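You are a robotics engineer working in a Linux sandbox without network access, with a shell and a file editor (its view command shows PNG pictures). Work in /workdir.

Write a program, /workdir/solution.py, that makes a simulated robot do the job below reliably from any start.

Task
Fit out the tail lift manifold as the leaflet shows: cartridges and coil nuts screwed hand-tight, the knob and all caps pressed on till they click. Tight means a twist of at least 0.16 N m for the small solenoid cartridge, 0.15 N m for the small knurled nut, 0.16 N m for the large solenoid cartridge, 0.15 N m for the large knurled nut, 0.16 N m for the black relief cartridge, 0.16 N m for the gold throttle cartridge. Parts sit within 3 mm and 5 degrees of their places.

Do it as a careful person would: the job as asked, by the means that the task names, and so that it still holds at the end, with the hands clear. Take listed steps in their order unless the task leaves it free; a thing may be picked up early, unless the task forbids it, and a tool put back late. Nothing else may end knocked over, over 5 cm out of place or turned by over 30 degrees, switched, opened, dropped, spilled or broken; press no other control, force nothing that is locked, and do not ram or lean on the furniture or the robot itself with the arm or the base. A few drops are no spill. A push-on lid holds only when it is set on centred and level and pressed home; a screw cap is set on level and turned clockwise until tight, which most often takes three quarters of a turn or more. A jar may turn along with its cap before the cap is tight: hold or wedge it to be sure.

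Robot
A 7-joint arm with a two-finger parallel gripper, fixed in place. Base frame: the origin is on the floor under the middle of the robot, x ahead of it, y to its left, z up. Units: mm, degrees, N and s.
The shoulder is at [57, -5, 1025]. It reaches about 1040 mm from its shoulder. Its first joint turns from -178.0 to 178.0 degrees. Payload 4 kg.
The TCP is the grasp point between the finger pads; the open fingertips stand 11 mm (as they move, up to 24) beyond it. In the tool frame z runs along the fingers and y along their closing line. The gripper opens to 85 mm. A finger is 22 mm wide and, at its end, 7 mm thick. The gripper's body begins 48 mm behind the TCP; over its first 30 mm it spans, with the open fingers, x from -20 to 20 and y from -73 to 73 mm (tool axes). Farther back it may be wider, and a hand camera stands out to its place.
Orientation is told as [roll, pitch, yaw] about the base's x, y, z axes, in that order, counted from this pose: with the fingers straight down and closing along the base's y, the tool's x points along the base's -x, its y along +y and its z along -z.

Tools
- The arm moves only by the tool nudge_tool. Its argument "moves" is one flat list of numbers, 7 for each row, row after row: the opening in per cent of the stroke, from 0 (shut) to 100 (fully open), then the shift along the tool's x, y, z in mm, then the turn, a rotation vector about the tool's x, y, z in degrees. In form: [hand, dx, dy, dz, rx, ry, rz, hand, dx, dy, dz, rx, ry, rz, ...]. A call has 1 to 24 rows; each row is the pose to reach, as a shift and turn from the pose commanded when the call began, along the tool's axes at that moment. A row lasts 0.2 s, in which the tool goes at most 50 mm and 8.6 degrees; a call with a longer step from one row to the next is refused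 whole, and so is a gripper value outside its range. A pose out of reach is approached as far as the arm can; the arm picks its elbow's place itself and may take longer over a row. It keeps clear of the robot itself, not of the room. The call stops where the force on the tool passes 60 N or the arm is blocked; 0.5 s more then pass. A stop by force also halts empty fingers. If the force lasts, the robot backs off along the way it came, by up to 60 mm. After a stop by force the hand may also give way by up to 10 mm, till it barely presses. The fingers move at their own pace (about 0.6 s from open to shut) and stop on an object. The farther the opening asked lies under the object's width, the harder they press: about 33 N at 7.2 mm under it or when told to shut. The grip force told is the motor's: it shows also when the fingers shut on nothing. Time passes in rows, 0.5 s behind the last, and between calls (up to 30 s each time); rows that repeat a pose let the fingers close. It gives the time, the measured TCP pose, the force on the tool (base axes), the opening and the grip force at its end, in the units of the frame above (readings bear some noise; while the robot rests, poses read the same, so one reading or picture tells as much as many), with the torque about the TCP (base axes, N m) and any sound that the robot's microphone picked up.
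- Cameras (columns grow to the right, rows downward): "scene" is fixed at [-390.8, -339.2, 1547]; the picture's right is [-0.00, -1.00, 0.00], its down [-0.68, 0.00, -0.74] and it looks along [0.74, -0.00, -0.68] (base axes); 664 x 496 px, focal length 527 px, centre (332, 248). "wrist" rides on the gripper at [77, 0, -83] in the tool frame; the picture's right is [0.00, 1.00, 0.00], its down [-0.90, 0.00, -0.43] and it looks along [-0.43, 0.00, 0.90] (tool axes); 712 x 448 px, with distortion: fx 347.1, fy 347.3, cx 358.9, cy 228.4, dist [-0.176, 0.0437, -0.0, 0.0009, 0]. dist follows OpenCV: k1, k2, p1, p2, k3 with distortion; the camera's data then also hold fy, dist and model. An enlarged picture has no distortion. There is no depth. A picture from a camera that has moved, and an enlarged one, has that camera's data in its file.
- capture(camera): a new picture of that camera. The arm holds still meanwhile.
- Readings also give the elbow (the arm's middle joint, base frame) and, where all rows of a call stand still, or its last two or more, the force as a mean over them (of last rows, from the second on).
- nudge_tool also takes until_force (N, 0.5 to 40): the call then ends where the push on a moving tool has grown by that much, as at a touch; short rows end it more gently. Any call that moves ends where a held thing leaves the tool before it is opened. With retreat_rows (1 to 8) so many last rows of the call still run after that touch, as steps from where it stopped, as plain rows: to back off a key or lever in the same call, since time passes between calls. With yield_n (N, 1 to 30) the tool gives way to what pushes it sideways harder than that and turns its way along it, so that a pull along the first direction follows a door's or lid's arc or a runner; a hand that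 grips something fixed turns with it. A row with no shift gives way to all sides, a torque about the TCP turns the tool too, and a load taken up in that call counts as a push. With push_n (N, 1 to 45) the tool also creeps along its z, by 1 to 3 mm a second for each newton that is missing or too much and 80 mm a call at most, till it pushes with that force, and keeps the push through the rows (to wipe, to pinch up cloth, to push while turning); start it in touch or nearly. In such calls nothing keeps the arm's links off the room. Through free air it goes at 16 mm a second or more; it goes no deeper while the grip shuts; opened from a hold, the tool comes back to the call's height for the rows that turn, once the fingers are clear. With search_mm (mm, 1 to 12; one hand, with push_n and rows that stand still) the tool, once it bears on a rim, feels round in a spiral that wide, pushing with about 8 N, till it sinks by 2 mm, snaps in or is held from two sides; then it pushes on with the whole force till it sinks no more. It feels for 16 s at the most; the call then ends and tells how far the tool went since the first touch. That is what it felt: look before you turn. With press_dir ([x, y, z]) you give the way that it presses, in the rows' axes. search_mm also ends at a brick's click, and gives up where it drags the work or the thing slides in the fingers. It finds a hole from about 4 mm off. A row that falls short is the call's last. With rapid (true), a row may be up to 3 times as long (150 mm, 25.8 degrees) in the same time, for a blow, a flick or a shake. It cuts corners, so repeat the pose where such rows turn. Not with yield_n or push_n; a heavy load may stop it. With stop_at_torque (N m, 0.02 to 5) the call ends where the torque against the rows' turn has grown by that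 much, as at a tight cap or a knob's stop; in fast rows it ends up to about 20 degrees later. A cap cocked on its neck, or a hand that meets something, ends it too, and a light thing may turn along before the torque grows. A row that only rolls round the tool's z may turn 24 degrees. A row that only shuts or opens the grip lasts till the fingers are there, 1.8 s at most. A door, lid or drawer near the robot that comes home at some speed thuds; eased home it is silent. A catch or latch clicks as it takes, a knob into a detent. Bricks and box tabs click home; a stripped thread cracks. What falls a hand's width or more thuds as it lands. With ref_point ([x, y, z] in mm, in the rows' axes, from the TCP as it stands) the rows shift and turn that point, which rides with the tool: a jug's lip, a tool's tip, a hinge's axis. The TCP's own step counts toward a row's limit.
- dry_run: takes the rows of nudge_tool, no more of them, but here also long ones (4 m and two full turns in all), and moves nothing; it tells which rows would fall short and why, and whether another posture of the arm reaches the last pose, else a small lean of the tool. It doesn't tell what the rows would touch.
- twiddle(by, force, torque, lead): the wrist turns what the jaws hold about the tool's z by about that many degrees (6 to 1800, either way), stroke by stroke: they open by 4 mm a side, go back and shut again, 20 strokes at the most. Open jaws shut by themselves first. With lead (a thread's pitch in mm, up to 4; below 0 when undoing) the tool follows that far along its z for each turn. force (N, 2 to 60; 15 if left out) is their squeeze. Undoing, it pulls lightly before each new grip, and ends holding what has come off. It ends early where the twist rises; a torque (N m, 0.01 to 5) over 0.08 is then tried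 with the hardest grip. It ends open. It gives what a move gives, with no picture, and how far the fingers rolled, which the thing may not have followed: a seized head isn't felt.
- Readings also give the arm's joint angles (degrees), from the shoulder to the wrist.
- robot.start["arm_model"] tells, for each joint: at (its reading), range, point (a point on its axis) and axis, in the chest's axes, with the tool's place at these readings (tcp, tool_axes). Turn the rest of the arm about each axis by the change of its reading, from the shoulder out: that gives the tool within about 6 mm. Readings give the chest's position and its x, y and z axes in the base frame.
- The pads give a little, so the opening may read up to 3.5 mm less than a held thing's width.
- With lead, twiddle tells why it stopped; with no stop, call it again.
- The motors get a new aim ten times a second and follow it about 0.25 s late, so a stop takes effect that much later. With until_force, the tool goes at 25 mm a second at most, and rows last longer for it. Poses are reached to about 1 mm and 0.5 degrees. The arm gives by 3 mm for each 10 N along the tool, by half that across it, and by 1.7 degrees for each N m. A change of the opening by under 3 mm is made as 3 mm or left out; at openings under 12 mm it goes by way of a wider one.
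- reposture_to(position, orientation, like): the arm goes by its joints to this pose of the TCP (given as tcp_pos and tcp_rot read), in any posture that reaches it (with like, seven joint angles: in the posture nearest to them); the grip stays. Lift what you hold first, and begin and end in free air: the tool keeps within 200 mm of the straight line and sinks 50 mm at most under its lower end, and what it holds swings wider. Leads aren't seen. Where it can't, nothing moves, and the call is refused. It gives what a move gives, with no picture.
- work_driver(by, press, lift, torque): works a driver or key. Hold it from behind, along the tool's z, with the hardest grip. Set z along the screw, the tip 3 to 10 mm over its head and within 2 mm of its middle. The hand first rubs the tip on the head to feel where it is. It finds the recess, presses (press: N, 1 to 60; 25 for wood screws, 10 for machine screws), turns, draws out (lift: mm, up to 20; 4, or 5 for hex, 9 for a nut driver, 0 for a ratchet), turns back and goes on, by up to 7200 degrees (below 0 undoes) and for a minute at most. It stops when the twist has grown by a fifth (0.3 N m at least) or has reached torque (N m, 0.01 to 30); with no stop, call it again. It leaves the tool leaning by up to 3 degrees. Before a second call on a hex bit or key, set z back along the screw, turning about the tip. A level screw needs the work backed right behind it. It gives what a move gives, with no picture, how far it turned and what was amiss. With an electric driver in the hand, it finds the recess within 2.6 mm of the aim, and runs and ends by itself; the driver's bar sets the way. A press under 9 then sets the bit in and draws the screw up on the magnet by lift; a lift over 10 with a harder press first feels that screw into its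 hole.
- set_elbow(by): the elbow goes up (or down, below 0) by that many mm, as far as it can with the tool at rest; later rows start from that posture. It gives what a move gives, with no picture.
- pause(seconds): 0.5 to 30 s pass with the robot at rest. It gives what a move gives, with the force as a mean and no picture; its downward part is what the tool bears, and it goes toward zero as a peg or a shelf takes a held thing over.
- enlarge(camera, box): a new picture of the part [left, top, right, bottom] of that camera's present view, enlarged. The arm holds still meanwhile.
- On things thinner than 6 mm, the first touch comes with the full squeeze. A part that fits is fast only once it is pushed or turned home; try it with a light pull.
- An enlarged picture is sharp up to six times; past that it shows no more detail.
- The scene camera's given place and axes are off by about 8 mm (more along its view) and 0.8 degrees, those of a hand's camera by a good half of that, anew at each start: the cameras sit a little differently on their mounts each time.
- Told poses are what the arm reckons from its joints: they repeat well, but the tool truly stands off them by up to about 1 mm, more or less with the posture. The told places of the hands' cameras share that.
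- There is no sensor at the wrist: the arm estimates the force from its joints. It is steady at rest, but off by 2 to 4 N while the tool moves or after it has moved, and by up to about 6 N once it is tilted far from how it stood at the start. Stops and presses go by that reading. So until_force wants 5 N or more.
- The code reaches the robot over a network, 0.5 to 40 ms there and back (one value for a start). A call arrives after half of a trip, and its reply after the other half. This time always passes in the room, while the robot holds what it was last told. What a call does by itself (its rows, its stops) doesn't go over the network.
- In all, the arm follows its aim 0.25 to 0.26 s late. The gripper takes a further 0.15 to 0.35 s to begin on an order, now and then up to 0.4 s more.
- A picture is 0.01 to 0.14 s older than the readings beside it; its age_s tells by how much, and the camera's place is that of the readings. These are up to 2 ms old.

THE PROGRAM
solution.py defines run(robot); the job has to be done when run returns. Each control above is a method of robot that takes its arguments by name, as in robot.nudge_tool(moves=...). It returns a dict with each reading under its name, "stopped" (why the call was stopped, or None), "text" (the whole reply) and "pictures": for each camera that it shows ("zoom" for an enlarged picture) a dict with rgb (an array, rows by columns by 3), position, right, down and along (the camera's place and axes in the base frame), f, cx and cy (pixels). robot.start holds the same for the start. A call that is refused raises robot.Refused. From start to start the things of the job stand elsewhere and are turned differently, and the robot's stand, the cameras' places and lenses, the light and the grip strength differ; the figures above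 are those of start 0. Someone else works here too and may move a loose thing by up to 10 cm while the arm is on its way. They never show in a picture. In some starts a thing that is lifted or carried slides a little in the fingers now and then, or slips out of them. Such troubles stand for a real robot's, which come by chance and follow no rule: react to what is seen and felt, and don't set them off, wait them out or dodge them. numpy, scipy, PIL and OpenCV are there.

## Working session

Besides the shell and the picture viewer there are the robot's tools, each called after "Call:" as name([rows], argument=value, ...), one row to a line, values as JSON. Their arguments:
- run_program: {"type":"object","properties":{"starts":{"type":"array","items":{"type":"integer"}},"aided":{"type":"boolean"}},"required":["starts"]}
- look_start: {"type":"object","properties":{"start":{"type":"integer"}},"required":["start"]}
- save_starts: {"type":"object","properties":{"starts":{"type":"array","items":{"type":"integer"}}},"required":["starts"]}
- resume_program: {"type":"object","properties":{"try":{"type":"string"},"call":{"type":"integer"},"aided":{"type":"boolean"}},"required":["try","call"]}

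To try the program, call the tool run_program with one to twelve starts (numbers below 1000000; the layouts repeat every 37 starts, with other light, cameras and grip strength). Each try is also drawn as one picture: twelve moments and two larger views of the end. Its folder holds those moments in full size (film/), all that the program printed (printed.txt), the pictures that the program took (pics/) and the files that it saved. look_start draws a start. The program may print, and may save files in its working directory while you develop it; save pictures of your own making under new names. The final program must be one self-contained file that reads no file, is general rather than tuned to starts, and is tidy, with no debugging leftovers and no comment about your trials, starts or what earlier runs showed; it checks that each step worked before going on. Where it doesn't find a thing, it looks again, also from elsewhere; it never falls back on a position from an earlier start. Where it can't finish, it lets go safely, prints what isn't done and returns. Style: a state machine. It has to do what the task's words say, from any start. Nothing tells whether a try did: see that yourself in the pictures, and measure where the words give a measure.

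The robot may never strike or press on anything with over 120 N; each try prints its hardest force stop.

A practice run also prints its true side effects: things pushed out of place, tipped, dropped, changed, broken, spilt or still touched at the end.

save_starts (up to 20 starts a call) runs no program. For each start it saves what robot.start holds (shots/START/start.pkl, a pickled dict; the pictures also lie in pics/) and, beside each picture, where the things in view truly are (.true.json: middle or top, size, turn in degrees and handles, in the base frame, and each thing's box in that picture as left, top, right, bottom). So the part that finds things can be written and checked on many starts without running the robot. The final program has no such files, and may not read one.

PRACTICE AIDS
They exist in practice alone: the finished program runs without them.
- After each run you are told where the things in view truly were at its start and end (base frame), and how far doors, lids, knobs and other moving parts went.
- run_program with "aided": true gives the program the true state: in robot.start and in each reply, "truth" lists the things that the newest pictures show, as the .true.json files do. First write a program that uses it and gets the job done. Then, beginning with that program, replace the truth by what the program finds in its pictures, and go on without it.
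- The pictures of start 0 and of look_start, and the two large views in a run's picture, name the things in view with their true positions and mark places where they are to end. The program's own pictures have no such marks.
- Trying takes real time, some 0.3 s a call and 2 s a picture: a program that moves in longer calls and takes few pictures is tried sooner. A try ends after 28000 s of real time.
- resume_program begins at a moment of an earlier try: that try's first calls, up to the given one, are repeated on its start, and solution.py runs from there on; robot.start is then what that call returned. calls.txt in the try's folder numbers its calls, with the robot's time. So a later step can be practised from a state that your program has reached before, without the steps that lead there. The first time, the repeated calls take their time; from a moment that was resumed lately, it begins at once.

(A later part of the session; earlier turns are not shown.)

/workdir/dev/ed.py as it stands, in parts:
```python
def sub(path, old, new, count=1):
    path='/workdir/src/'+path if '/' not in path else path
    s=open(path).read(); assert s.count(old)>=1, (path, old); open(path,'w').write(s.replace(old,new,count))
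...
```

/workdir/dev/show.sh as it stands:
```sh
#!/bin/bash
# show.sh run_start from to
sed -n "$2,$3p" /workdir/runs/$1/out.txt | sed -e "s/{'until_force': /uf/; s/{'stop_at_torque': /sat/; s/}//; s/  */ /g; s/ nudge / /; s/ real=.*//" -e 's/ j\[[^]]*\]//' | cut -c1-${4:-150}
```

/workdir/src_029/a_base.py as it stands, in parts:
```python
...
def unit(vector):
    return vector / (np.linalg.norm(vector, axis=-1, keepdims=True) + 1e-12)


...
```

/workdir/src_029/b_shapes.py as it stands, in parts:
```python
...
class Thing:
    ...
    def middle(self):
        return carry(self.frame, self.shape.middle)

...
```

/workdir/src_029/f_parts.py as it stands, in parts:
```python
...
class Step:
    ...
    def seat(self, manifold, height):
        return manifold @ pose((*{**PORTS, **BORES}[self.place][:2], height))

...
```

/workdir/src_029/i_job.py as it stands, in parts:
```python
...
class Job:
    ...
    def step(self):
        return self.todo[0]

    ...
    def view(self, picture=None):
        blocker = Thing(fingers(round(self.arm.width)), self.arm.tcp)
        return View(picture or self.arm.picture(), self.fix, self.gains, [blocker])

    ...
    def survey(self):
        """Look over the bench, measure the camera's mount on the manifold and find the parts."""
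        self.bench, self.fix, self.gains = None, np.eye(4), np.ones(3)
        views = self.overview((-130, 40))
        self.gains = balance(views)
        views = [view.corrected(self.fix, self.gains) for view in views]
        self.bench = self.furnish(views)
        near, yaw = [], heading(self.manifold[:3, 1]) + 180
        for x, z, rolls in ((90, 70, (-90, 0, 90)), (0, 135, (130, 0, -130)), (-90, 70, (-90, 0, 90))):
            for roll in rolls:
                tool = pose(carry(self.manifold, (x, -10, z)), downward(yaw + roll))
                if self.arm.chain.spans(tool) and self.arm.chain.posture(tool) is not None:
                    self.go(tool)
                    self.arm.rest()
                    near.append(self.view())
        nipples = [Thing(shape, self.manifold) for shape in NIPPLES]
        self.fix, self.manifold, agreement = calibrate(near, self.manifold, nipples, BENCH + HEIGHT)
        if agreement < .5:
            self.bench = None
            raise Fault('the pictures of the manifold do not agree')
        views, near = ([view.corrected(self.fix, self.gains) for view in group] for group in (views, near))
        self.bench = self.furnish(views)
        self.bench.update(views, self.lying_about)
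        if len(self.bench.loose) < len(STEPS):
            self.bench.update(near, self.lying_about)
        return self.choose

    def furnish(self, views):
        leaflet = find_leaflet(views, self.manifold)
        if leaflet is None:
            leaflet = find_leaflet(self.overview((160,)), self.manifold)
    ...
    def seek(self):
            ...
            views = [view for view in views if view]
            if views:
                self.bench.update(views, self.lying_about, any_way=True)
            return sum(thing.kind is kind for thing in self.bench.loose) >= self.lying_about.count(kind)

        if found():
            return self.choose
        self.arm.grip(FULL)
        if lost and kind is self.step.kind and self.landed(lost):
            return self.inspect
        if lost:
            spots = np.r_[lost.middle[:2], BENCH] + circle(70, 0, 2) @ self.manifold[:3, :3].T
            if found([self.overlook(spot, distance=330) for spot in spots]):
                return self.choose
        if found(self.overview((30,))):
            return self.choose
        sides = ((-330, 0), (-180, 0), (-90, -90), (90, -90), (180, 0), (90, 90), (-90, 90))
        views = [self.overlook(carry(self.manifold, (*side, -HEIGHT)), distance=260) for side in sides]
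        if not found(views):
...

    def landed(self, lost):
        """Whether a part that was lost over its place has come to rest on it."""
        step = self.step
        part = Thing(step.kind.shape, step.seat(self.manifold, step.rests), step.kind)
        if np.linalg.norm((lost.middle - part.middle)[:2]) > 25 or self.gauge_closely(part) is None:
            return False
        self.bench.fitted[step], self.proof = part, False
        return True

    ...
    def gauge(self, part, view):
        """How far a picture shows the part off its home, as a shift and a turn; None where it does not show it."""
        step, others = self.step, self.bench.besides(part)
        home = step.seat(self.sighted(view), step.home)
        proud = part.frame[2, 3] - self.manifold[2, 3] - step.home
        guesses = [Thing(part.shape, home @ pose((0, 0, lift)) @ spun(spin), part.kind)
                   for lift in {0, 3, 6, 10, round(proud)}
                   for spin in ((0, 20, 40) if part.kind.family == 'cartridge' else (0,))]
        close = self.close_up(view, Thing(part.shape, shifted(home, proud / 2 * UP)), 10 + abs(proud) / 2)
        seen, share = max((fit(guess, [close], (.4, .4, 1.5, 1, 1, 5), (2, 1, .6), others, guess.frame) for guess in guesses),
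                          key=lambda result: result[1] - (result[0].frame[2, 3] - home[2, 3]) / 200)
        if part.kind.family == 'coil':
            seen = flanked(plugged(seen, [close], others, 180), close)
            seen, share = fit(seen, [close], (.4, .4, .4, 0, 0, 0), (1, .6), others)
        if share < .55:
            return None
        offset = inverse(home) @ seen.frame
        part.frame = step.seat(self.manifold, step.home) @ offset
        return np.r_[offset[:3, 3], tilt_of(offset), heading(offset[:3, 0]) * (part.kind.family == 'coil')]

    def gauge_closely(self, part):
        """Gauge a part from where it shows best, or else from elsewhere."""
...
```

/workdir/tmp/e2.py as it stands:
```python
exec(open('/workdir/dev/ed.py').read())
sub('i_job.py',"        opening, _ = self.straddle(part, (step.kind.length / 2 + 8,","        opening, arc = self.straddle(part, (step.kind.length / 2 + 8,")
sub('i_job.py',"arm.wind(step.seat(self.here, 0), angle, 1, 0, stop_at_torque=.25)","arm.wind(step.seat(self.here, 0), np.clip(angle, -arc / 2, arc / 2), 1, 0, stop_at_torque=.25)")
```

```bash
cd /workdir && export OMP_NUM_THREADS=1 OPENBLAS_NUM_THREADS=1; dev/show.sh 030_start1004 345 520 135 | grep -v -E 'pause|pic |lane|fit sighted' | head -130
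```

```text
 gauge [ 0.23 0.22 0.02 0.23 -0. ] proof True 
CHOOSE gold throttle cartridge at FC t=357
MAKE_ROOM gold throttle cartridge at FC t=357
SHOVE gold throttle cartridge at FC t=357
 c238 366s n9 p[44.15 80.45 52. ] w85.2 F[-0.5 -0.5 -0.3] T0.11 
 c241 368s n1 p[44.5 80.38 52. ] w0.0 F[-0.4 -0.4 -0.3] T0.07 
 c242 371s n12 uf8 p[44.57 79.88 -6.3 ] w0.0 F[ 1. -1.3 2.6] T0.14 
 c243 374s n12 uf6 p[ 44.65 80.52 -15.6 ] w0.0 F[ 1.7 -1.1 3.5] T0.09 STOP 12: touch 
 c244 379s n21 {'push_n': 10 p[113.8 82.3 -17.5] w0.0 F[ 1.4 0.8 11.1] T0.18 
 c245 381s n6 p[114.72 80.82 41.3 ] w0.0 F[ 0.3 -2.6 0.8] T0.0 
 c246 382s n1 p[115.07 80.6 40.9 ] w85.2 F[ 0.2 -2.6 1.1] T-0.04 
CHOOSE gold throttle cartridge at FC t=382
MAKE_ROOM gold throttle cartridge at FC t=382
SHOVE gold throttle cartridge at FC t=382
 c248 387s n2 p[120.16 78.05 51. ] w85.2 F[ 1.5 -1.4 2. ] T0.13 
 c251 391s n1 p[119.74 78.62 50.9 ] w0.0 F[ 0.5 -1.2 -0.5] T0.16 
 c252 394s n12 uf8 p[119.46 78.06 -6.7 ] w0.0 F[ 0.8 -1.8 2.6] T0.08 
 c253 396s n12 uf6 p[119.46 78.48 -15.7 ] w0.0 F[ 2.5 -1.1 2.7] T0.08 STOP 11: touch 
 c254 401s n21 {'push_n': 10 p[ 59.03 113.25 -40.1 ] w0.0 F[-0.9 -0.9 2.7] T0.06 
 c255 403s n6 p[ 59.45 113.53 27.1 ] w0.0 F[-0.8 -2.2 -0.9] T-0.05 
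 c256 404s n1 p[ 59.45 113.67 26.8 ] w85.2 F[-0.8 -2.9 -0.8] T-0.05 
CHOOSE gold throttle cartridge at FC t=404
MAKE_ROOM gold throttle cartridge at FC t=404
SHOVE gold throttle cartridge at FC t=404
 c258 409s n5 p[65.3 94.08 26.4 ] w85.2 F[ 1.2 -1.1 0. ] T0.11 
 c261 413s n1 p[65.09 94.15 26.2 ] w0.0 F[ 1.3 -1.1 -0.1] T0.12 
 c262 416s n12 uf8 p[ 65.23 94.15 -32.4 ] w0.0 F[ 1.7 -0.1 0.3] T0.14 
 c263 418s n6 uf6 p[ 65.38 94.15 -39.7 ] w0.0 F[ 2. -0.8 0.7] T0.09 
 c264 422s n20 uf12 p[143.79 94.02 -40.2 ] w0.0 F[ 2.1 -0.4 0.3] T-0.06 
 c265 424s n6 p[142.66 94.16 26.1 ] w0.0 F[1. 0.4 0.2] T0.17 
 c266 425s n1 p[143.16 94.09 25.9 ] w85.2 F[1.6 0.2 0.3] T0.14 
CHOOSE gold throttle cartridge at FC t=425
MAKE_ROOM gold throttle cartridge at FC t=425
 plan gold throttle cartridge at [185.56 82.48 -55.01] tilt 79 tooltilt 11 phi 90 tip [ 3.5 0. 15. ] w 15 open 31 cost 28.3 aside True
APPROACH gold throttle cartridge at FC t=425
 c268 432s n19 p[205.72 69.5 27.5 ] w61.2 F[ 0.6 -0.5 -1.3] T0.1 
 fit settle/approach [-0.14 0.1 0.1 -0. -1.5 -0.22] share 0.57
 fit settle/approach [-0.01 -0.01 0.04 0. 0. 0.02] share 0.59
TAKE gold throttle cartridge at FC t=433
 c272 437s n1 p[205.5 69.57 27.5 ] w31.2 F[ 0.5 -0.5 -1.2] T0.1 
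 c273 439s n5 p[203.67 70. 1.2 ] w31.2 F[ 0.1 -0.2 0.1] T0.4 
 c274 440s n7 uf8 p[203.88 69.5 -32.6 ] w31.2 F[ 0.9 -0.9 0.5] T0.11 
 fit settle/take [ 0.18 0.13 -0.34 -0. -1.45 0.05] share 0.56
 fit settle/take [-0.26 0.02 -0.08 -0. -0. -0.05] share 0.55
 c276 442s n3 uf7 p[204.02 69.78 -34.3 ] w31.2 F[-0.1 -1.5 1.5] T0.23 
 c277 443s n1 p[203.95 70. -33. ] w14.4 F[-0.2 -0.7 2.9] T0.17 
 c278 444s n2 uf20 p[203.31 70.49 -26.9 ] w0.0 F[ 0.3 -0.1 1.5] T-0.01 STOP 2: the held thing left the tool 
 c279 445s n1 p[203.31 70.49 -26.8 ] w30.8 F[0.4 0.8 2.3] T-0.11 
gold throttle cartridge at FC: the gold throttle cartridge does not come up with the fingers
RECOVER gold throttle cartridge at FC t=445
 c280 447s n6 p[203.17 70.21 26.9 ] w30.8 F[2.4 1.5 1.7] T-0.17 
CHOOSE gold throttle cartridge at FC t=447
SEEK gold throttle cartridge at FC t=447
 c281 448s n1 p[203.38 70. 26.3 ] w85.2 F[2.4 2.5 0.9] T-0.13 
 c282 452s n16 p[240.35 53.07 154.2 ] w85.2 F[ 0.5 -2.1 1.2] T0.24 
 c285 455s n6 p[105.22 50.14 153.6 ] w85.2 F[-0.5 -1.9 1.5] T0.16 
CHOOSE gold throttle cartridge at FC t=456
MAKE_ROOM gold throttle cartridge at FC t=456
 plan gold throttle cartridge at [193.87 98.92 -55.08] tilt 79 tooltilt 43 phi 120 tip [ 0.51 -0.14 50.33] w 31 open 47 cost 45.3 aside
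APPROACH gold throttle cartridge at FC t=456
 c288 463s n18 p[181.19 81.33 28.3 ] w77.2 F[1.6 1. 1.7] T0.21 
 fit settle/approach [-0.41 0.16 0.22 0. 0.13 -0.06] share 0.72
 fit settle/approach [ 0.03 -0.03 0.1 0. -0. -0.07] share 0.75
TAKE gold throttle cartridge at FC t=464
 c292 467s n1 p[181.19 81.33 28.6 ] w47.2 F[1.7 0.9 1.7] T0.22 
 c293 468s n4 p[185.58 87.41 -0.4 ] w47.2 F[-0.5 -0.6 0.4] T0.25 
 c294 470s n7 uf8 p[190.39 93.62 -32.2 ] w47.2 F[ 0.6 -1.4 0.1] T0.35 
 fit settle/take [ 0.95 -0.29 -0.22 -0. 0.09 0.05] share 0.67
 fit settle/take [-0.21 0.03 -0.17 0. 0. -0.04] share 0.68
 c296 472s n3 uf7 p[190.96 94.05 -35.3 ] w47.2 F[ 0.1 -1.6 -0.7] T0.28 
 c297 473s n1 p[191.52 95.74 -32.1 ] w26.8 F[ 1.2 -1.6 2.2] T0.11 
 c298 474s n2 uf20 p[189.26 92.63 -27.1 ] w26.8 F[ 0.7 -1.1 -1.2] T0.04 
 c299 475s n2 p[187.91 89.74 -10.4 ] w26.8 F[ 1. -0.4 -0.1] T0.01 
CARRY_OVER gold throttle cartridge at FC t=475
 c300 480s n20 p[ 337.33 -163.25 0.2 ] w26.8 F[ 1.2 -2.2 -0.9] T0.33 
 fit measure_hold/carry_over [ 0.1 -0.55 0. 0.02 0.01 -0.03] share 0.35
 fit measure_hold/carry_over [-0.24 -0.23 0.11 0.06 -0.38 0.09] share 0.35
 fit measure_hold/carry_over [ 0.72 -1.26 -1.68 -0.01 -0.1 -0.09] share 0.42
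 fit measure_hold/carry_over [ 0.09 0. -0.13 0.01 -0.09 -0. ] share 0.52
 fit measure_hold/carry_over [ 1.57 -1.62 -3.47 -0.05 -0.01 -0.14] share 0.44
 fit measure_hold/carry_over [ 0.19 -0.09 -0.16 0.09 0.03 -0.05] share 0.58
 fit measure_hold/carry_over [-0.99 -1.18 -0.43 -0.05 -1.2 -0.09] share 0.41
 fit measure_hold/carry_over [ 0.03 0.08 -0.01 -0.09 0.31 -0.08] share 0.43
 fit measure_hold/carry_over [-1.8 -1.48 0.27 -0.01 3.76 -0.09] share 0.40
 fit measure_hold/carry_over [-0.06 -0.09 -0.04 0.05 -0.14 -0.08] share 0.50
 fit measure_hold/carry_over [-2.41 -1.43 0.06 -0.06 -4.46 -0.06] share 0.61
 fit measure_hold/carry_over [-0.14 -0.17 0.21 0.04 -0.07 0.05] share 0.68
CARRY_OVER gold throttle cartridge at FC t=481
gold throttle cartridge at FC: the part cannot be set down as it is held
RECOVER gold throttle cartridge at FC t=481
UNLOAD gold throttle cartridge at FC t=481
 c304 485s n24 uf6 p[ 337.4 -162.61 -31.9 ] w26.8 F[ 2.2 -1.7 2.8] T0.23 STOP 16: touch 
 c305 486s n1 p[ 337.47 -162.54 -31.8 ] w41.2 F[ 2.2 -2.1 2.9] T0.25 
 c306 488s n6 p[ 323.39 -174.2 32.1 ] w41.2 F[ 0.4 -1.4 -0.6] T0.12 
gold throttle cartridge at FC: the gold throttle cartridge had to be put down where it was
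RECOVER gold throttle cartridge at FC t=488
 c307 489s n4 p[ 324.17 -173.56 62. ] w41.2 F[ 1.2 -2.5 -2.9] T0.25 
CHOOSE gold throttle cartridge at FC t=489
SEEK gold throttle cartridge at FC t=489
 c308 491s n1 p[ 324.17 -173.56 61.8 ] w85.2 F[ 1.3 -2.4 -2.9] T0.23 
 c309 495s n16 p[ 384.41 -179.69 153.9 ] w85.2 F[ 0.9 -1.1 0.8] T0.03 
 c312 497s n6 p[ 247.58 -183.47 154.1 ] w85.2 F[ 0.1 -0.3 1. ] T0.17 
CHOOSE gold throttle cartridge at FC t=498
 plan gold throttle cartridge at [ 337.9 -159.98 -55.01] tilt 80 tooltilt 27 phi 53 tip [ 5.55 0. 44.24] w 31 open 47 cost 29.4 aside F
APPROACH gold throttle cartridge at FC t=498
 c315 508s n16 p[ 322.56 -145.35 28. ] w77.2 F[1.5 1.5 0.5] T0.2 
 fit settle/approach [-1.26 0.03 -1.37 -0. 0.01 -0.11] share 0.91
 fit settle/approach [ 0.95 -0.08 -0.42 0. 0. 0.05] share 0.83
TAKE gold throttle cartridge at FC t=510
 c319 513s n1 p[ 322.64 -145.42 28.2 ] w47.2 F[1.5 1.6 0.5] T0.21 
 c320 514s n4 p[ 322.92 -145.84 -1.1 ] w47.2 F[1.7 0.9 1.2] T0.23 
 c321 516s n7 uf8 p[ 322.78 -146.12 -34.7 ] w47.2 F[1.8 0. 1.9] T0.21 
 fit settle/take [-1.87 0.24 -1.54 -0. 0.15 -0.1 ] share 0.80
 fit settle/take [ 1.94 -0.25 -0.42 -0. 0. 0.23] share 0.66
 c323 518s n3 uf7 p[ 322.92 -145.84 -37.8 ] w47.2 F[ 2.6 -0.3 2.6] T0.16 
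 c324 519s n1 p[ 322.85 -146.05 -37.3 ] w31.2 F[2.1 0.9 3.1] T0.15 
 c325 520s n2 uf20 p[ 322.85 -146.48 -29.6 ] w31.2 F[1.4 0.1 0.3] T-0.07 
 c326 521s n2 p[ 323.13 -145.91 -12.3 ] w31.2 F[ 2.8 0. -0.3] T0.0 
CARRY_OVER gold throttle cartridge at FC t=521
 c327 525s n20 p[105.47 12.24 72.9 ] w31.2 F[-0.6 -1.9 0.7] T0.58 
 fit measure_hold/carry_over [-0.59 0.29 1.83 0.08 -0.77 0.32] share 0.95
 fit measure_hold/carry_over [-0.07 -0.01 0.1 0.08 0.01 0.04] share 0.98
SET_ON gold throttle cartridge at FC t=526
 c331 528s n3 p[104.48 10.96 63.4 ] w31.2 F[-1. -2.4 1.5] T0.7 
 c332 532s n19 uf7 p[105.05 11.53 28.7 ] w30.8 F[ 0. -0.6 6.7] T0.54 
 c333 534s n1 p[105.05 11.53 28.6 ] w40.8 F[ 0.7 -1.4 3.9] T0.55 
 c334 535s n6 p[104.62 11.39 81.3 ] w40.8 F[ 0.9 -2.1 1.4] T0.28 
SCREW gold throttle cartridge at FC t=535
 c335 540s n20 p[104.35 26.24 74.1 ] w60.0 F[2.4 1.3 2.3] T0.13 
 c338 542s n1 p[104.42 26.31 74.3 ] w40.0 F[2.4 1.3 2.3] T0.12 
```

```bash
cd /workdir && export OMP_NUM_THREADS=1 OPENBLAS_NUM_THREADS=1; python - <<'E'
exec(open('/workdir/dev/ed.py').read())
I='i_job.py'
sub(I,'''        if share < .55:
            return None
        offset''','''        # From above, the bare hexagon of a cartridge looks much like the spacer that belongs on it.
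        if share < (.3 + .58 * unit(view.eye - seen.middle)[2] if part.kind.family == 'spacer' else .55):
            return None
        offset''')
sub(I,'''        if lost and kind is self.step.kind and self.landed(lost):
            return self.inspect
''','''        due, place = kind is self.step.kind, self.step.seat(self.manifold, 0)[:2, 3]
        if lost and due and np.linalg.norm(lost.middle[:2] - place) < 25 and self.landed():
            return self.inspect
''')
sub(I,'''            return self.choose
        self.faults += 2
''','''            return self.choose
        if due and self.landed():
            return self.inspect
        self.faults += 2
''')
sub(I,'''    def landed(self, lost):
        """Whether a part that was lost over its place has come to rest on it."""''','''    def landed(self):
        """Whether a part that was lost has come to rest on its place."""''')
sub(I,'''        if np.linalg.norm((lost.middle - part.middle)[:2]) > 25 or self.gauge_closely(part) is None:''','''        if self.gauge_closely(part) is None:''')
E
dev/build.sh dev/trace.py; awk 'length>126' src/*.py; sed -n 1,58p src/f_parts.py
```

```text
unused []
unknown attrs set()
2556 solution.py


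# ---------------------------------------------------------------- the parts and the leaflet's steps

TOPPLING = 108      # a tilt from which a part that was upside down drops on to its side


@dataclass(eq=False)
class Kind:
    """A sort of part.  Its bands, each (low, high, width, whether six-sided), are where the fingers may take it."""
    name: str
    family: str
    shape: Shape
    bands: list
    lying: tuple

    @property
    def length(self):
        return self.shape.corners[:, 2].max()

    @property
    def girth(self):
        return np.hypot(*self.shape.corners[:, :2].T).max()

    @property
    def head(self):
        """The band that takes the most twist."""
        return self.bands[2 if self.family == 'cartridge' else 0]

    @property
    def stable(self):
        """The tilts in which it may be set down on the bench."""
        return (90,) if self.family == 'cartridge' else (0, 90)

    @property
    def likeness(self):
        """The least share of its outline that a picture bears out when its pose is right."""
        return .45 if self.family in ('cartridge', 'coil') else .62

    @cached_property
    def area(self):
        """The size of its outline, on average over all sides."""
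        return np.linalg.norm(self.shape.skin[1], axis=1).sum() / 4

    @cached_property
    def core(self):
        """Its shape without a plug that stands out to one side."""
        return Shape(self.shape.solids[:1], self.shape.holes) if self.family == 'coil' else self.shape

    def tilts(self, any_way):
        """How it may rest: as it is laid out, or any way that it can after a fall."""
        if self.family == 'cartridge':
            return 0, 90
        return (0, 90) if any_way else (90,) if self is TAMPER else (0,)

    def resting(self, x, y, level, tilt, turn):
        """The part with its middle over a place of a level surface: upright, lying, toppling or upside down."""
        slope, height = self.lying if tilt == 90 else (tilt, abs(rot('y', tilt)[2]) @ (self.lying[1], 0, self.length / 2))
```

Call:
run_program(starts=[1001,1010,1011,1012,1013,1014,1015,1016,1017,1018], aided=true)

```text
start 1001: the program ran to its end; ended at 1870 s after 812 calls; force stops 0; side effects: none; picture: runs/031_start1001/film.png
truly, at the start (base frame, mm): small coil spacer middle [617.0, -271.0, 744.0], turned 48.0 degrees; small valve coil middle [785.0, 22.0, 760.0], turned -174.0 degrees; large coil spacer middle [285.0, -220.0, 744.0], turned -137.0 degrees; large valve coil middle [555.0, -61.0, 765.0], turned -147.0 degrees; small solenoid cartridge middle [656.0, -15.0, 753.0], turned 139.0 degrees; small knurled nut middle [501.0, -95.0, 747.0], turned 39.0 degrees; large solenoid cartridge middle [617.0, 80.0, 758.0], turned -176.0 degrees; large knurled nut middle [499.0, -473.0, 747.0], turned -18.0 degrees; black relief cartridge middle [346.0, -299.0, 757.0], turned 15.0 degrees; gold throttle cartridge middle [668.0, -144.0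, 781.0], turned 26.0 degrees; orange tamper cap middle [441.0, -172.0, 752.0], turned -68.0 degrees; green throttle knob middle [207.0, -630.0, 749.0], turned 52.0 degrees; red port cap middle [138.0, -522.0, 748.0], turned 40.0 degrees; yellow port cap middle [244.0, -367.0, 748.0], turned 30.0 degrees; yellow port cap middle [262.0, -527.0, 748.0], turned 100.0 degrees; black port cap middle [134.0, -466.0, 748.0], turned 104.0 degrees
truly, at the end (base frame, mm): small coil spacer middle [510.0, -319.0, 827.0], turned 51.0 degrees; small valve coil middle [514.0, -323.0, 851.0], turned -135.0 degrees; large valve coil middle [464.0, -372.0, 856.0], turned -134.0 degrees; small solenoid cartridge middle [510.0, -319.0, 828.0], turned -45.0 degrees; small knurled nut middle [510.0, -319.0, 878.0], turned 10.0 degrees; large solenoid cartridge middle [460.0, -369.0, 833.0], turned 151.0 degrees; large knurled nut middle [460.0, -369.0, 888.0], turned -35.0 degrees; black relief cartridge middle [411.0, -418.0, 814.0], turned -60.0 degrees; gold throttle cartridge middle [361.0, -467.0, 807.0], turned 0.0 degrees; orange tamper cap middle [411.0, -418.0, 842.0], turned -172.0 degrees; green throttle knob middle [361.0, -467.0, 838.0], turned 66.0 degrees; red port cap middle [478.0, -266.0, 825.0], turned 115.0 degrees; yellow port cap middle [421.0, -323.0, 825.0], turned 90.0 degrees; yellow port cap middle [365.0, -379.0, 825.0], turned 102.0 degrees; black port cap middle [393.0, -351.0, 825.0], turned 90.0 degrees; yellow port cap middle [336.0, -407.0, 825.0], turned -116.0 degrees
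left 0 [] bad 0 [] faults 0 t=1870 real=1208

start 1010: the program ran to its end; ended at 1910 s after 839 calls; force stops 0; side effects: none; picture: runs/031_start1010/film.png
truly, at the start (base frame, mm): small coil spacer middle [810.0, -85.0, 744.0], turned 33.0 degrees; small valve coil middle [597.0, 26.0, 760.0], turned -47.0 degrees; large coil spacer middle [352.0, -127.0, 744.0], turned -150.0 degrees; large valve coil middle [316.0, -323.0, 765.0], turned 60.0 degrees; small solenoid cartridge middle [647.0, -241.0, 753.0], turned -78.0 degrees; small knurled nut middle [425.0, -179.0, 747.0], turned 120.0 degrees; large solenoid cartridge middle [579.0, -108.0, 758.0], turned 36.0 degrees; large knurled nut middle [760.0, -182.0, 747.0], turned 33.0 degrees; black relief cartridge middle [669.0, -4.0, 757.0], turned -63.0 degrees; gold throttle cartridge middle [823.0, -150.0, 753.0], turned 129.0 degrees; orange tamper cap middle [183.0, -330.0, 752.0], turned 1.0 degrees; green throttle knob middle [240.0, -360.0, 749.0], turned 142.0 degrees; red port cap middle [567.0, -339.0, 748.0], turned -124.0 degrees; yellow port cap middle [408.0, -236.0, 748.0], turned 1.0 degrees; yellow port cap middle [297.0, -611.0, 748.0], turned -111.0 degrees; black port cap middle [264.0, -237.0, 748.0], turned 76.0 degrees
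truly, at the end (base frame, mm): small coil spacer middle [545.0, -283.0, 827.0], turned 72.0 degrees; small valve coil middle [549.0, -287.0, 851.0], turned -134.0 degrees; large valve coil middle [499.0, -337.0, 856.0], turned -134.0 degrees; small solenoid cartridge middle [545.0, -284.0, 828.0], turned 17.0 degrees; small knurled nut middle [545.0, -284.0, 878.0], turned 103.0 degrees; large solenoid cartridge middle [496.0, -333.0, 833.0], turned 45.0 degrees; large knurled nut middle [496.0, -333.0, 888.0], turned 17.0 degrees; black relief cartridge middle [446.0, -383.0, 814.0], turned -59.0 degrees; gold throttle cartridge middle [397.0, -432.0, 807.0], turned 89.0 degrees; orange tamper cap middle [446.0, -383.0, 842.0], turned -148.0 degrees; green throttle knob middle [397.0, -432.0, 838.0], turned 156.0 degrees; red port cap middle [513.0, -231.0, 825.0], turned -92.0 degrees; yellow port cap middle [485.0, -259.0, 825.0], turned 31.0 degrees; yellow port cap middle [400.0, -344.0, 825.0], turned -126.0 degrees; black port cap middle [428.0, -315.0, 825.0], turned 120.0 degrees; yellow port cap middle [457.0, -287.0, 825.0], turned 42.0 degrees
left 0 [] bad 0 [] faults 1 t=1910 real=1244

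start 1011: the program ran to its end; ended at 2029 s after 876 calls; force stops 0; side effects: none; picture: runs/031_start1011/film.png
truly, at the start (base frame, mm): small coil spacer middle [442.0, 274.0, 744.0], turned -21.0 degrees; small valve coil middle [365.0, 425.0, 760.0], turned 24.0 degrees; large coil spacer middle [594.0, 269.0, 744.0], turned -148.0 degrees; large valve coil middle [382.0, 72.0, 765.0], turned 48.0 degrees; small solenoid cartridge middle [391.0, 184.0, 753.0], turned -166.0 degrees; small knurled nut middle [336.0, -32.0, 747.0], turned 175.0 degrees; large solenoid cartridge middle [581.0, 375.0, 758.0], turned -17.0 degrees; large knurled nut middle [617.0, -59.0, 747.0], turned -65.0 degrees; black relief cartridge middle [309.0, -117.0, 757.0], turned 7.0 degrees; gold throttle cartridge middle [283.0, 201.0, 753.0], turned 85.0 degrees; orange tamper cap middle [610.0, -322.0, 752.0], turned 172.0 degrees; green throttle knob middle [427.0, -433.0, 749.0], turned -37.0 degrees; red port cap middle [299.0, -381.0, 748.0], turned -95.0 degrees; yellow port cap middle [623.0, -191.0, 748.0], turned -178.0 degrees; yellow port cap middle [367.0, -185.0, 748.0], turned -142.0 degrees; black port cap middle [591.0, -386.0, 748.0], turned 179.0 degrees
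truly, at the end (base frame, mm): small coil spacer middle [536.0, 35.0, 827.0], turned -22.0 degrees; small valve coil middle [542.0, 36.0, 851.0], turned -90.0 degrees; large valve coil middle [542.0, -35.0, 856.0], turned -90.0 degrees; small solenoid cartridge middle [536.0, 35.0, 828.0], turned -15.0 degrees; small knurled nut middle [536.0, 35.0, 878.0], turned 159.0 degrees; large solenoid cartridge middle [536.0, -35.0, 833.0], turned 135.0 degrees; large knurled nut middle [536.0, -35.0, 888.0], turned -91.0 degrees; black relief cartridge middle [536.0, -105.0, 814.0], turned 121.0 degrees; gold throttle cartridge middle [536.0, -175.0, 807.0], turned -180.0 degrees; orange tamper cap middle [536.0, -105.0, 842.0], turned -134.0 degrees; green throttle knob middle [536.0, -175.0, 838.0], turned -6.0 degrees; red port cap middle [476.0, 50.0, 825.0], turned 12.0 degrees; yellow port cap middle [476.0, -110.0, 825.0], turned 153.0 degrees; yellow port cap middle [476.0, -30.0, 825.0], turned -156.0 degrees; black port cap middle [476.0, -70.0, 825.0], turned 162.0 degrees; yellow port cap middle [476.0, 10.0, 825.0], turned -22.0 degrees
left 0 [] bad 0 [] faults 4 t=2029 real=1292

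start 1012: the program ran to its end; ended at 1971 s after 822 calls; force stops 0; side effects: none; picture: runs/031_start1012/film.png
truly, at the start (base frame, mm): small coil spacer middle [674.0, 57.0, 744.0], turned 42.0 degrees; small valve coil middle [561.0, -189.0, 760.0], turned 132.0 degrees; large coil spacer middle [599.0, 21.0, 744.0], turned 176.0 degrees; large valve coil middle [809.0, -74.0, 765.0], turned -59.0 degrees; small solenoid cartridge middle [719.0, 63.0, 753.0], turned 48.0 degrees; small knurled nut middle [504.0, -71.0, 747.0], turned 173.0 degrees; large solenoid cartridge middle [380.0, -200.0, 758.0], turned -46.0 degrees; large knurled nut middle [632.0, -263.0, 747.0], turned -69.0 degrees; black relief cartridge middle [518.0, -236.0, 790.0], turned 149.0 degrees; gold throttle cartridge middle [336.0, -315.0, 753.0], turned -12.0 degrees; orange tamper cap middle [229.0, -558.0, 752.0], turned -33.0 degrees; green throttle knob middle [274.0, -265.0, 749.0], turned -118.0 degrees; red port cap middle [245.0, -485.0, 748.0], turned -9.0 degrees; yellow port cap middle [218.0, -442.0, 748.0], turned 133.0 degrees; yellow port cap middle [146.0, -384.0, 748.0], turned -52.0 degrees; black port cap middle [216.0, -319.0, 748.0], turned 53.0 degrees
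truly, at the end (base frame, mm): small coil spacer middle [510.0, -319.0, 827.0], turned 26.0 degrees; small valve coil middle [514.0, -323.0, 851.0], turned -136.0 degrees; large valve coil middle [464.0, -372.0, 856.0], turned -135.0 degrees; small solenoid cartridge middle [510.0, -319.0, 828.0], turned -46.0 degrees; small knurled nut middle [510.0, -319.0, 878.0], turned 146.0 degrees; large solenoid cartridge middle [460.0, -369.0, 833.0], turned 149.0 degrees; large knurled nut middle [460.0, -369.0, 888.0], turned -89.0 degrees; black relief cartridge middle [411.0, -418.0, 814.0], turned 68.0 degrees; gold throttle cartridge middle [361.0, -467.0, 807.0], turned 135.0 degrees; orange tamper cap middle [411.0, -418.0, 842.0], turned -137.0 degrees; green throttle knob middle [361.0, -467.0, 838.0], turned -132.0 degrees; red port cap middle [478.0, -266.0, 825.0], turned 111.0 degrees; yellow port cap middle [421.0, -323.0, 825.0], turned 178.0 degrees; yellow port cap middle [365.0, -379.0, 825.0], turned -68.0 degrees; black port cap middle [393.0, -351.0, 825.0], turned 21.0 degrees; yellow port cap middle [336.0, -407.0, 825.0], turned -65.0 degrees
left 0 [] bad 0 [] faults 0 t=1972 real=1298

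start 1013: the program ran to its end; ended at 1870 s after 798 calls; force stops 0; side effects: none; picture: runs/031_start1013/film.png
truly, at the start (base frame, mm): small coil spacer middle [291.0, -269.0, 744.0], turned 77.0 degrees; small valve coil middle [668.0, -281.0, 760.0], turned 163.0 degrees; large coil spacer middle [340.0, -318.0, 744.0], turned -172.0 degrees; large valve coil middle [412.0, -221.0, 765.0], turned -19.0 degrees; small solenoid cartridge middle [703.0, -110.0, 753.0], turned 32.0 degrees; small knurled nut middle [260.0, -206.0, 747.0], turned 106.0 degrees; large solenoid cartridge middle [543.0, -364.0, 758.0], turned 143.0 degrees; large knurled nut middle [392.0, -135.0, 747.0], turned -39.0 degrees; black relief cartridge middle [441.0, -485.0, 756.0], turned 95.0 degrees; gold throttle cartridge middle [236.0, -336.0, 753.0], turned -60.0 degrees; orange tamper cap middle [88.0, -424.0, 752.0], turned 88.0 degrees; green throttle knob middle [113.0, -660.0, 749.0], turned 60.0 degrees; red port cap middle [91.0, -503.0, 748.0], turned 144.0 degrees; yellow port cap middle [100.0, -604.0, 748.0], turned -76.0 degrees; yellow port cap middle [213.0, -444.0, 748.0], turned -53.0 degrees; black port cap middle [175.0, -627.0, 748.0], turned 60.0 degrees
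truly, at the end (base frame, mm): small coil spacer middle [439.0, -390.0, 827.0], turned 44.0 degrees; small valve coil middle [443.0, -393.0, 851.0], turned -134.0 degrees; large valve coil middle [393.0, -443.0, 856.0], turned -135.0 degrees; small solenoid cartridge middle [439.0, -390.0, 828.0], turned -44.0 degrees; small knurled nut middle [439.0, -390.0, 878.0], turned 93.0 degrees; large solenoid cartridge middle [390.0, -439.0, 833.0], turned 45.0 degrees; large knurled nut middle [390.0, -439.0, 888.0], turned -98.0 degrees; black relief cartridge middle [340.0, -489.0, 814.0], turned 73.0 degrees; gold throttle cartridge middle [291.0, -538.0, 807.0], turned 45.0 degrees; orange tamper cap middle [340.0, -489.0, 842.0], turned 163.0 degrees; green throttle knob middle [291.0, -538.0, 838.0], turned 91.0 degrees; red port cap middle [407.0, -337.0, 825.0], turned -125.0 degrees; yellow port cap middle [351.0, -393.0, 825.0], turned -75.0 degrees; yellow port cap middle [379.0, -365.0, 825.0], turned -114.0 degrees; black port cap middle [322.0, -422.0, 825.0], turned 45.0 degrees; yellow port cap middle [294.0, -450.0, 825.0], turned 143.0 degrees
left 0 [] bad 0 [] faults 1 t=1870 real=1224

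start 1014: the program ran to its end; ended at 1908 s after 841 calls; force stops 0; side effects: none; picture: runs/031_start1014/film.png
truly, at the start (base frame, mm): small coil spacer middle [572.0, -199.0, 744.0], turned -107.0 degrees; small valve coil middle [458.0, -174.0, 760.0], turned -148.0 degrees; large coil spacer middle [638.0, -164.0, 744.0], turned -67.0 degrees; large valve coil middle [691.0, -313.0, 765.0], turned -83.0 degrees; small solenoid cartridge middle [523.0, -141.0, 753.0], turned -45.0 degrees; small knurled nut middle [589.0, -457.0, 747.0], turned -67.0 degrees; large solenoid cartridge middle [687.0, -81.0, 758.0], turned 90.0 degrees; large knurled nut middle [637.0, 73.0, 747.0], turned 4.0 degrees; black relief cartridge middle [817.0, -235.0, 757.0], turned 135.0 degrees; gold throttle cartridge middle [387.0, -222.0, 753.0], turned 33.0 degrees; orange tamper cap middle [318.0, -709.0, 752.0], turned -46.0 degrees; green throttle knob middle [249.0, -523.0, 749.0], turned -112.0 degrees; red port cap middle [286.0, -602.0, 748.0], turned -129.0 degrees; yellow port cap middle [139.0, -563.0, 748.0], turned 173.0 degrees; yellow port cap middle [79.0, -515.0, 748.0], turned 71.0 degrees; black port cap middle [350.0, -375.0, 748.0], turned -162.0 degrees
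truly, at the end (base frame, mm): small coil spacer middle [545.0, -354.0, 827.0], turned -107.0 degrees; small valve coil middle [549.0, -358.0, 851.0], turned -133.0 degrees; large valve coil middle [499.0, -407.0, 856.0], turned -136.0 degrees; small solenoid cartridge middle [545.0, -354.0, 828.0], turned 31.0 degrees; small knurled nut middle [545.0, -354.0, 878.0], turned -69.0 degrees; large solenoid cartridge middle [496.0, -404.0, 833.0], turned 61.0 degrees; large knurled nut middle [496.0, -404.0, 888.0], turned -50.0 degrees; black relief cartridge middle [446.0, -453.0, 814.0], turned 179.0 degrees; gold throttle cartridge middle [397.0, -503.0, 807.0], turned 45.0 degrees; orange tamper cap middle [446.0, -453.0, 842.0], turned -174.0 degrees; green throttle knob middle [397.0, -503.0, 838.0], turned -98.0 degrees; yellow port cap middle [400.0, -414.0, 825.0], turned 159.0 degrees; yellow port cap middle [372.0, -443.0, 825.0], turned 71.0 degrees; black port cap middle [428.0, -386.0, 825.0], turned 155.0 degrees; yellow port cap middle [457.0, -358.0, 825.0], turned -18.0 degrees; yellow port cap middle [485.0, -330.0, 825.0], turned -3.0 degrees
left 0 [] bad 0 [] faults 0 t=1908 real=1255

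start 1015: the program ran to its end; ended at 1889 s after 836 calls; force stops 0; side effects: none; picture: runs/031_start1015/film.png
truly, at the start (base frame, mm): small coil spacer middle [243.0, -217.0, 744.0], turned -50.0 degrees; small valve coil middle [754.0, -173.0, 760.0], turned -132.0 degrees; large coil spacer middle [668.0, -6.0, 744.0], turned 58.0 degrees; large valve coil middle [727.0, -292.0, 765.0], turned 155.0 degrees; small solenoid cartridge middle [609.0, 132.0, 753.0], turned 141.0 degrees; small knurled nut middle [378.0, -77.0, 747.0], turned -60.0 degrees; large solenoid cartridge middle [523.0, -47.0, 758.0], turned 162.0 degrees; large knurled nut middle [320.0, -229.0, 747.0], turned -176.0 degrees; black relief cartridge middle [682.0, 56.0, 757.0], turned -133.0 degrees; gold throttle cartridge middle [774.0, 5.0, 753.0], turned -155.0 degrees; orange tamper cap middle [186.0, -490.0, 752.0], turned -113.0 degrees; green throttle knob middle [210.0, -647.0, 749.0], turned 32.0 degrees; red port cap middle [86.0, -592.0, 748.0], turned -108.0 degrees; yellow port cap middle [134.0, -389.0, 748.0], turned 102.0 degrees; yellow port cap middle [263.0, -295.0, 748.0], turned -39.0 degrees; black port cap middle [233.0, -268.0, 748.0], turned 171.0 degrees
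truly, at the end (base frame, mm): small coil spacer middle [474.0, -284.0, 827.0], turned -22.0 degrees; small valve coil middle [478.0, -287.0, 851.0], turned -134.0 degrees; large valve coil middle [429.0, -337.0, 856.0], turned -135.0 degrees; small solenoid cartridge middle [474.0, -284.0, 828.0], turned -44.0 degrees; small knurled nut middle [474.0, -284.0, 878.0], turned -109.0 degrees; large solenoid cartridge middle [425.0, -333.0, 833.0], turned 150.0 degrees; large knurled nut middle [425.0, -333.0, 888.0], turned 178.0 degrees; black relief cartridge middle [375.0, -383.0, 814.0], turned -58.0 degrees; gold throttle cartridge middle [326.0, -432.0, 807.0], turned 75.0 degrees; orange tamper cap middle [375.0, -383.0, 842.0], turned -133.0 degrees; green throttle knob middle [326.0, -432.0, 838.0], turned 47.0 degrees; red port cap middle [443.0, -231.0, 825.0], turned -17.0 degrees; yellow port cap middle [386.0, -287.0, 825.0], turned 178.0 degrees; yellow port cap middle [414.0, -259.0, 825.0], turned 21.0 degrees; black port cap middle [358.0, -315.0, 825.0], turned 141.0 degrees; yellow port cap middle [330.0, -344.0, 825.0], turned -72.0 degrees
left 0 [] bad 0 [] faults 2 t=1889 real=1220

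start 1016: the program ran to its end; ended at 2022 s after 940 calls; force stops 0; side effects: none; picture: runs/031_start1016/film.png
truly, at the start (base frame, mm): small coil spacer middle [431.0, 355.0, 744.0], turned 7.0 degrees; small valve coil middle [453.0, 468.0, 760.0], turned -20.0 degrees; large coil spacer middle [709.0, 276.0, 744.0], turned -101.0 degrees; large valve coil middle [379.0, 259.0, 765.0], turned 113.0 degrees; small solenoid cartridge middle [668.0, 161.0, 753.0], turned 138.0 degrees; small knurled nut middle [350.0, 168.0, 747.0], turned -62.0 degrees; large solenoid cartridge middle [625.0, 409.0, 758.0], turned -177.0 degrees; large knurled nut middle [451.0, 171.0, 747.0], turned 58.0 degrees; black relief cartridge middle [743.0, 452.0, 757.0], turned -156.0 degrees; gold throttle cartridge middle [524.0, 285.0, 753.0], turned 142.0 degrees; orange tamper cap middle [362.0, -238.0, 752.0], turned 145.0 degrees; green throttle knob middle [435.0, -157.0, 749.0], turned 173.0 degrees; red port cap middle [487.0, -119.0, 748.0], turned 31.0 degrees; yellow port cap middle [412.0, -87.0, 748.0], turned -19.0 degrees; yellow port cap middle [650.0, 78.0, 748.0], turned 97.0 degrees; black port cap middle [360.0, 107.0, 748.0], turned -42.0 degrees
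truly, at the end (base frame, mm): small coil spacer middle [586.0, 185.0, 827.0], turned -7.0 degrees; small valve coil middle [591.0, 185.0, 851.0], turned -90.0 degrees; large valve coil middle [591.0, 115.0, 856.0], turned -89.0 degrees; small solenoid cartridge middle [586.0, 185.0, 828.0], turned -165.0 degrees; small knurled nut middle [586.0, 185.0, 878.0], turned -107.0 degrees; large solenoid cartridge middle [586.0, 115.0, 833.0], turned -164.0 degrees; large knurled nut middle [586.0, 115.0, 888.0], turned 45.0 degrees; black relief cartridge middle [586.0, 45.0, 814.0], turned -150.0 degrees; gold throttle cartridge middle [586.0, -25.0, 807.0], turned 135.0 degrees; orange tamper cap middle [586.0, 45.0, 842.0], turned -83.0 degrees; green throttle knob middle [586.0, -25.0, 838.0], turned -158.0 degrees; red port cap middle [526.0, 200.0, 825.0], turned 46.0 degrees; yellow port cap middle [526.0, 120.0, 825.0], turned 42.0 degrees; yellow port cap middle [526.0, 160.0, 825.0], turned 157.0 degrees; black port cap middle [526.0, 80.0, 825.0], turned -12.0 degrees; yellow port cap middle [526.0, 40.0, 825.0], turned -16.0 degrees
left 0 [] bad 0 [] faults 2 t=2022 real=1291

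start 1017: the program ran to its end; ended at 2064 s after 867 calls; force stops 0; side effects: none; picture: runs/031_start1017/film.png
truly, at the start (base frame, mm): small coil spacer middle [459.0, 28.0, 744.0], turned 170.0 degrees; small valve coil middle [549.0, 59.0, 760.0], turned 62.0 degrees; large coil spacer middle [670.0, -173.0, 744.0], turned -142.0 degrees; large valve coil middle [450.0, -100.0, 765.0], turned 9.0 degrees; small solenoid cartridge middle [810.0, -232.0, 753.0], turned 22.0 degrees; small knurled nut middle [299.0, -183.0, 747.0], turned -60.0 degrees; large solenoid cartridge middle [615.0, 138.0, 758.0], turned -7.0 degrees; large knurled nut middle [361.0, -124.0, 747.0], turned 11.0 degrees; black relief cartridge middle [631.0, -23.0, 757.0], turned 132.0 degrees; gold throttle cartridge middle [321.0, -265.0, 753.0], turned 157.0 degrees; orange tamper cap middle [149.0, -311.0, 752.0], turned 48.0 degrees; green throttle knob middle [46.0, -413.0, 749.0], turned -101.0 degrees; red port cap middle [156.0, -397.0, 748.0], turned 137.0 degrees; yellow port cap middle [65.0, -636.0, 748.0], turned 2.0 degrees; yellow port cap middle [333.0, -509.0, 748.0], turned 145.0 degrees; black port cap middle [22.0, -530.0, 748.0], turned -130.0 degrees
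truly, at the end (base frame, mm): small coil spacer middle [510.0, -248.0, 827.0], turned 153.0 degrees; small valve coil middle [514.0, -252.0, 851.0], turned -135.0 degrees; large valve coil middle [464.0, -301.0, 856.0], turned -135.0 degrees; small solenoid cartridge middle [510.0, -248.0, 828.0], turned 165.0 degrees; large solenoid cartridge middle [460.0, -298.0, 833.0], turned 136.0 degrees; large knurled nut middle [460.0, -298.0, 888.0], turned -22.0 degrees; black relief cartridge middle [411.0, -347.0, 814.0], turned 120.0 degrees; gold throttle cartridge middle [361.0, -397.0, 807.0], turned -165.0 degrees; orange tamper cap middle [411.0, -347.0, 842.0], turned -122.0 degrees; green throttle knob middle [361.0, -397.0, 838.0], turned -72.0 degrees; yellow port cap middle [337.0, -337.0, 825.0], turned 2.0 degrees; yellow port cap middle [450.0, -224.0, 825.0], turned -142.0 degrees; black port cap middle [393.0, -280.0, 825.0], turned -39.0 degrees; yellow port cap middle [421.0, -252.0, 825.0], turned -159.0 degrees; yellow port cap middle [365.0, -308.0, 825.0], turned 142.0 degrees; blue port cap middle [308.0, -365.0, 825.0], turned 30.0 degrees
left 0 [] bad 0 [] faults 2 t=2064 real=1355

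start 1018: the program ran to its end; ended at 1814 s after 804 calls; force stops 0; side effects: none; picture: runs/031_start1018/film.png
truly, at the start (base frame, mm): small coil spacer middle [458.0, 143.0, 744.0], turned 179.0 degrees; small valve coil middle [523.0, 400.0, 760.0], turned -86.0 degrees; large coil spacer middle [771.0, 441.0, 744.0], turned -21.0 degrees; large valve coil middle [472.0, 234.0, 765.0], turned 47.0 degrees; small solenoid cartridge middle [536.0, 339.0, 753.0], turned 42.0 degrees; small knurled nut middle [495.0, 494.0, 747.0], turned -100.0 degrees; large solenoid cartridge middle [375.0, 432.0, 758.0], turned 23.0 degrees; large knurled nut middle [422.0, 342.0, 747.0], turned 84.0 degrees; black relief cartridge middle [543.0, 574.0, 757.0], turned -37.0 degrees; gold throttle cartridge middle [442.0, 582.0, 753.0], turned -52.0 degrees; orange tamper cap middle [506.0, -339.0, 752.0], turned 60.0 degrees; green throttle knob middle [438.0, 27.0, 749.0], turned 174.0 degrees; red port cap middle [512.0, -28.0, 748.0], turned 164.0 degrees; yellow port cap middle [619.0, -125.0, 748.0], turned -38.0 degrees; yellow port cap middle [669.0, -128.0, 748.0], turned -49.0 degrees; black port cap middle [491.0, -216.0, 748.0], turned -174.0 degrees
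truly, at the end (base frame, mm): small valve coil middle [641.0, 185.0, 851.0], turned -89.0 degrees; large valve coil middle [641.0, 115.0, 856.0], turned -90.0 degrees; small solenoid cartridge middle [636.0, 185.0, 828.0], turned 62.0 degrees; small knurled nut middle [636.0, 185.0, 878.0], turned -144.0 degrees; large solenoid cartridge middle [636.0, 115.0, 833.0], turned -165.0 degrees; large knurled nut middle [636.0, 115.0, 888.0], turned 37.0 degrees; black relief cartridge middle [636.0, 45.0, 814.0], turned -150.0 degrees; gold throttle cartridge middle [636.0, -25.0, 807.0], turned -164.0 degrees; orange tamper cap middle [636.0, 45.0, 842.0], turned -135.0 degrees; green throttle knob middle [636.0, -25.0, 838.0], turned 174.0 degrees; red port cap middle [576.0, 200.0, 825.0], turned -152.0 degrees; yellow port cap middle [576.0, 120.0, 825.0], turned 67.0 degrees; yellow port cap middle [576.0, 40.0, 825.0], turned 41.0 degrees; black port cap middle [576.0, 80.0, 825.0], turned -100.0 degrees; yellow port cap middle [576.0, 160.0, 825.0], turned 95.0 degrees; yellow port cap middle [576.0, 0.0, 825.0], turned -96.0 degrees
left 0 [] bad 0 [] faults 0 t=1814 real=1179
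```

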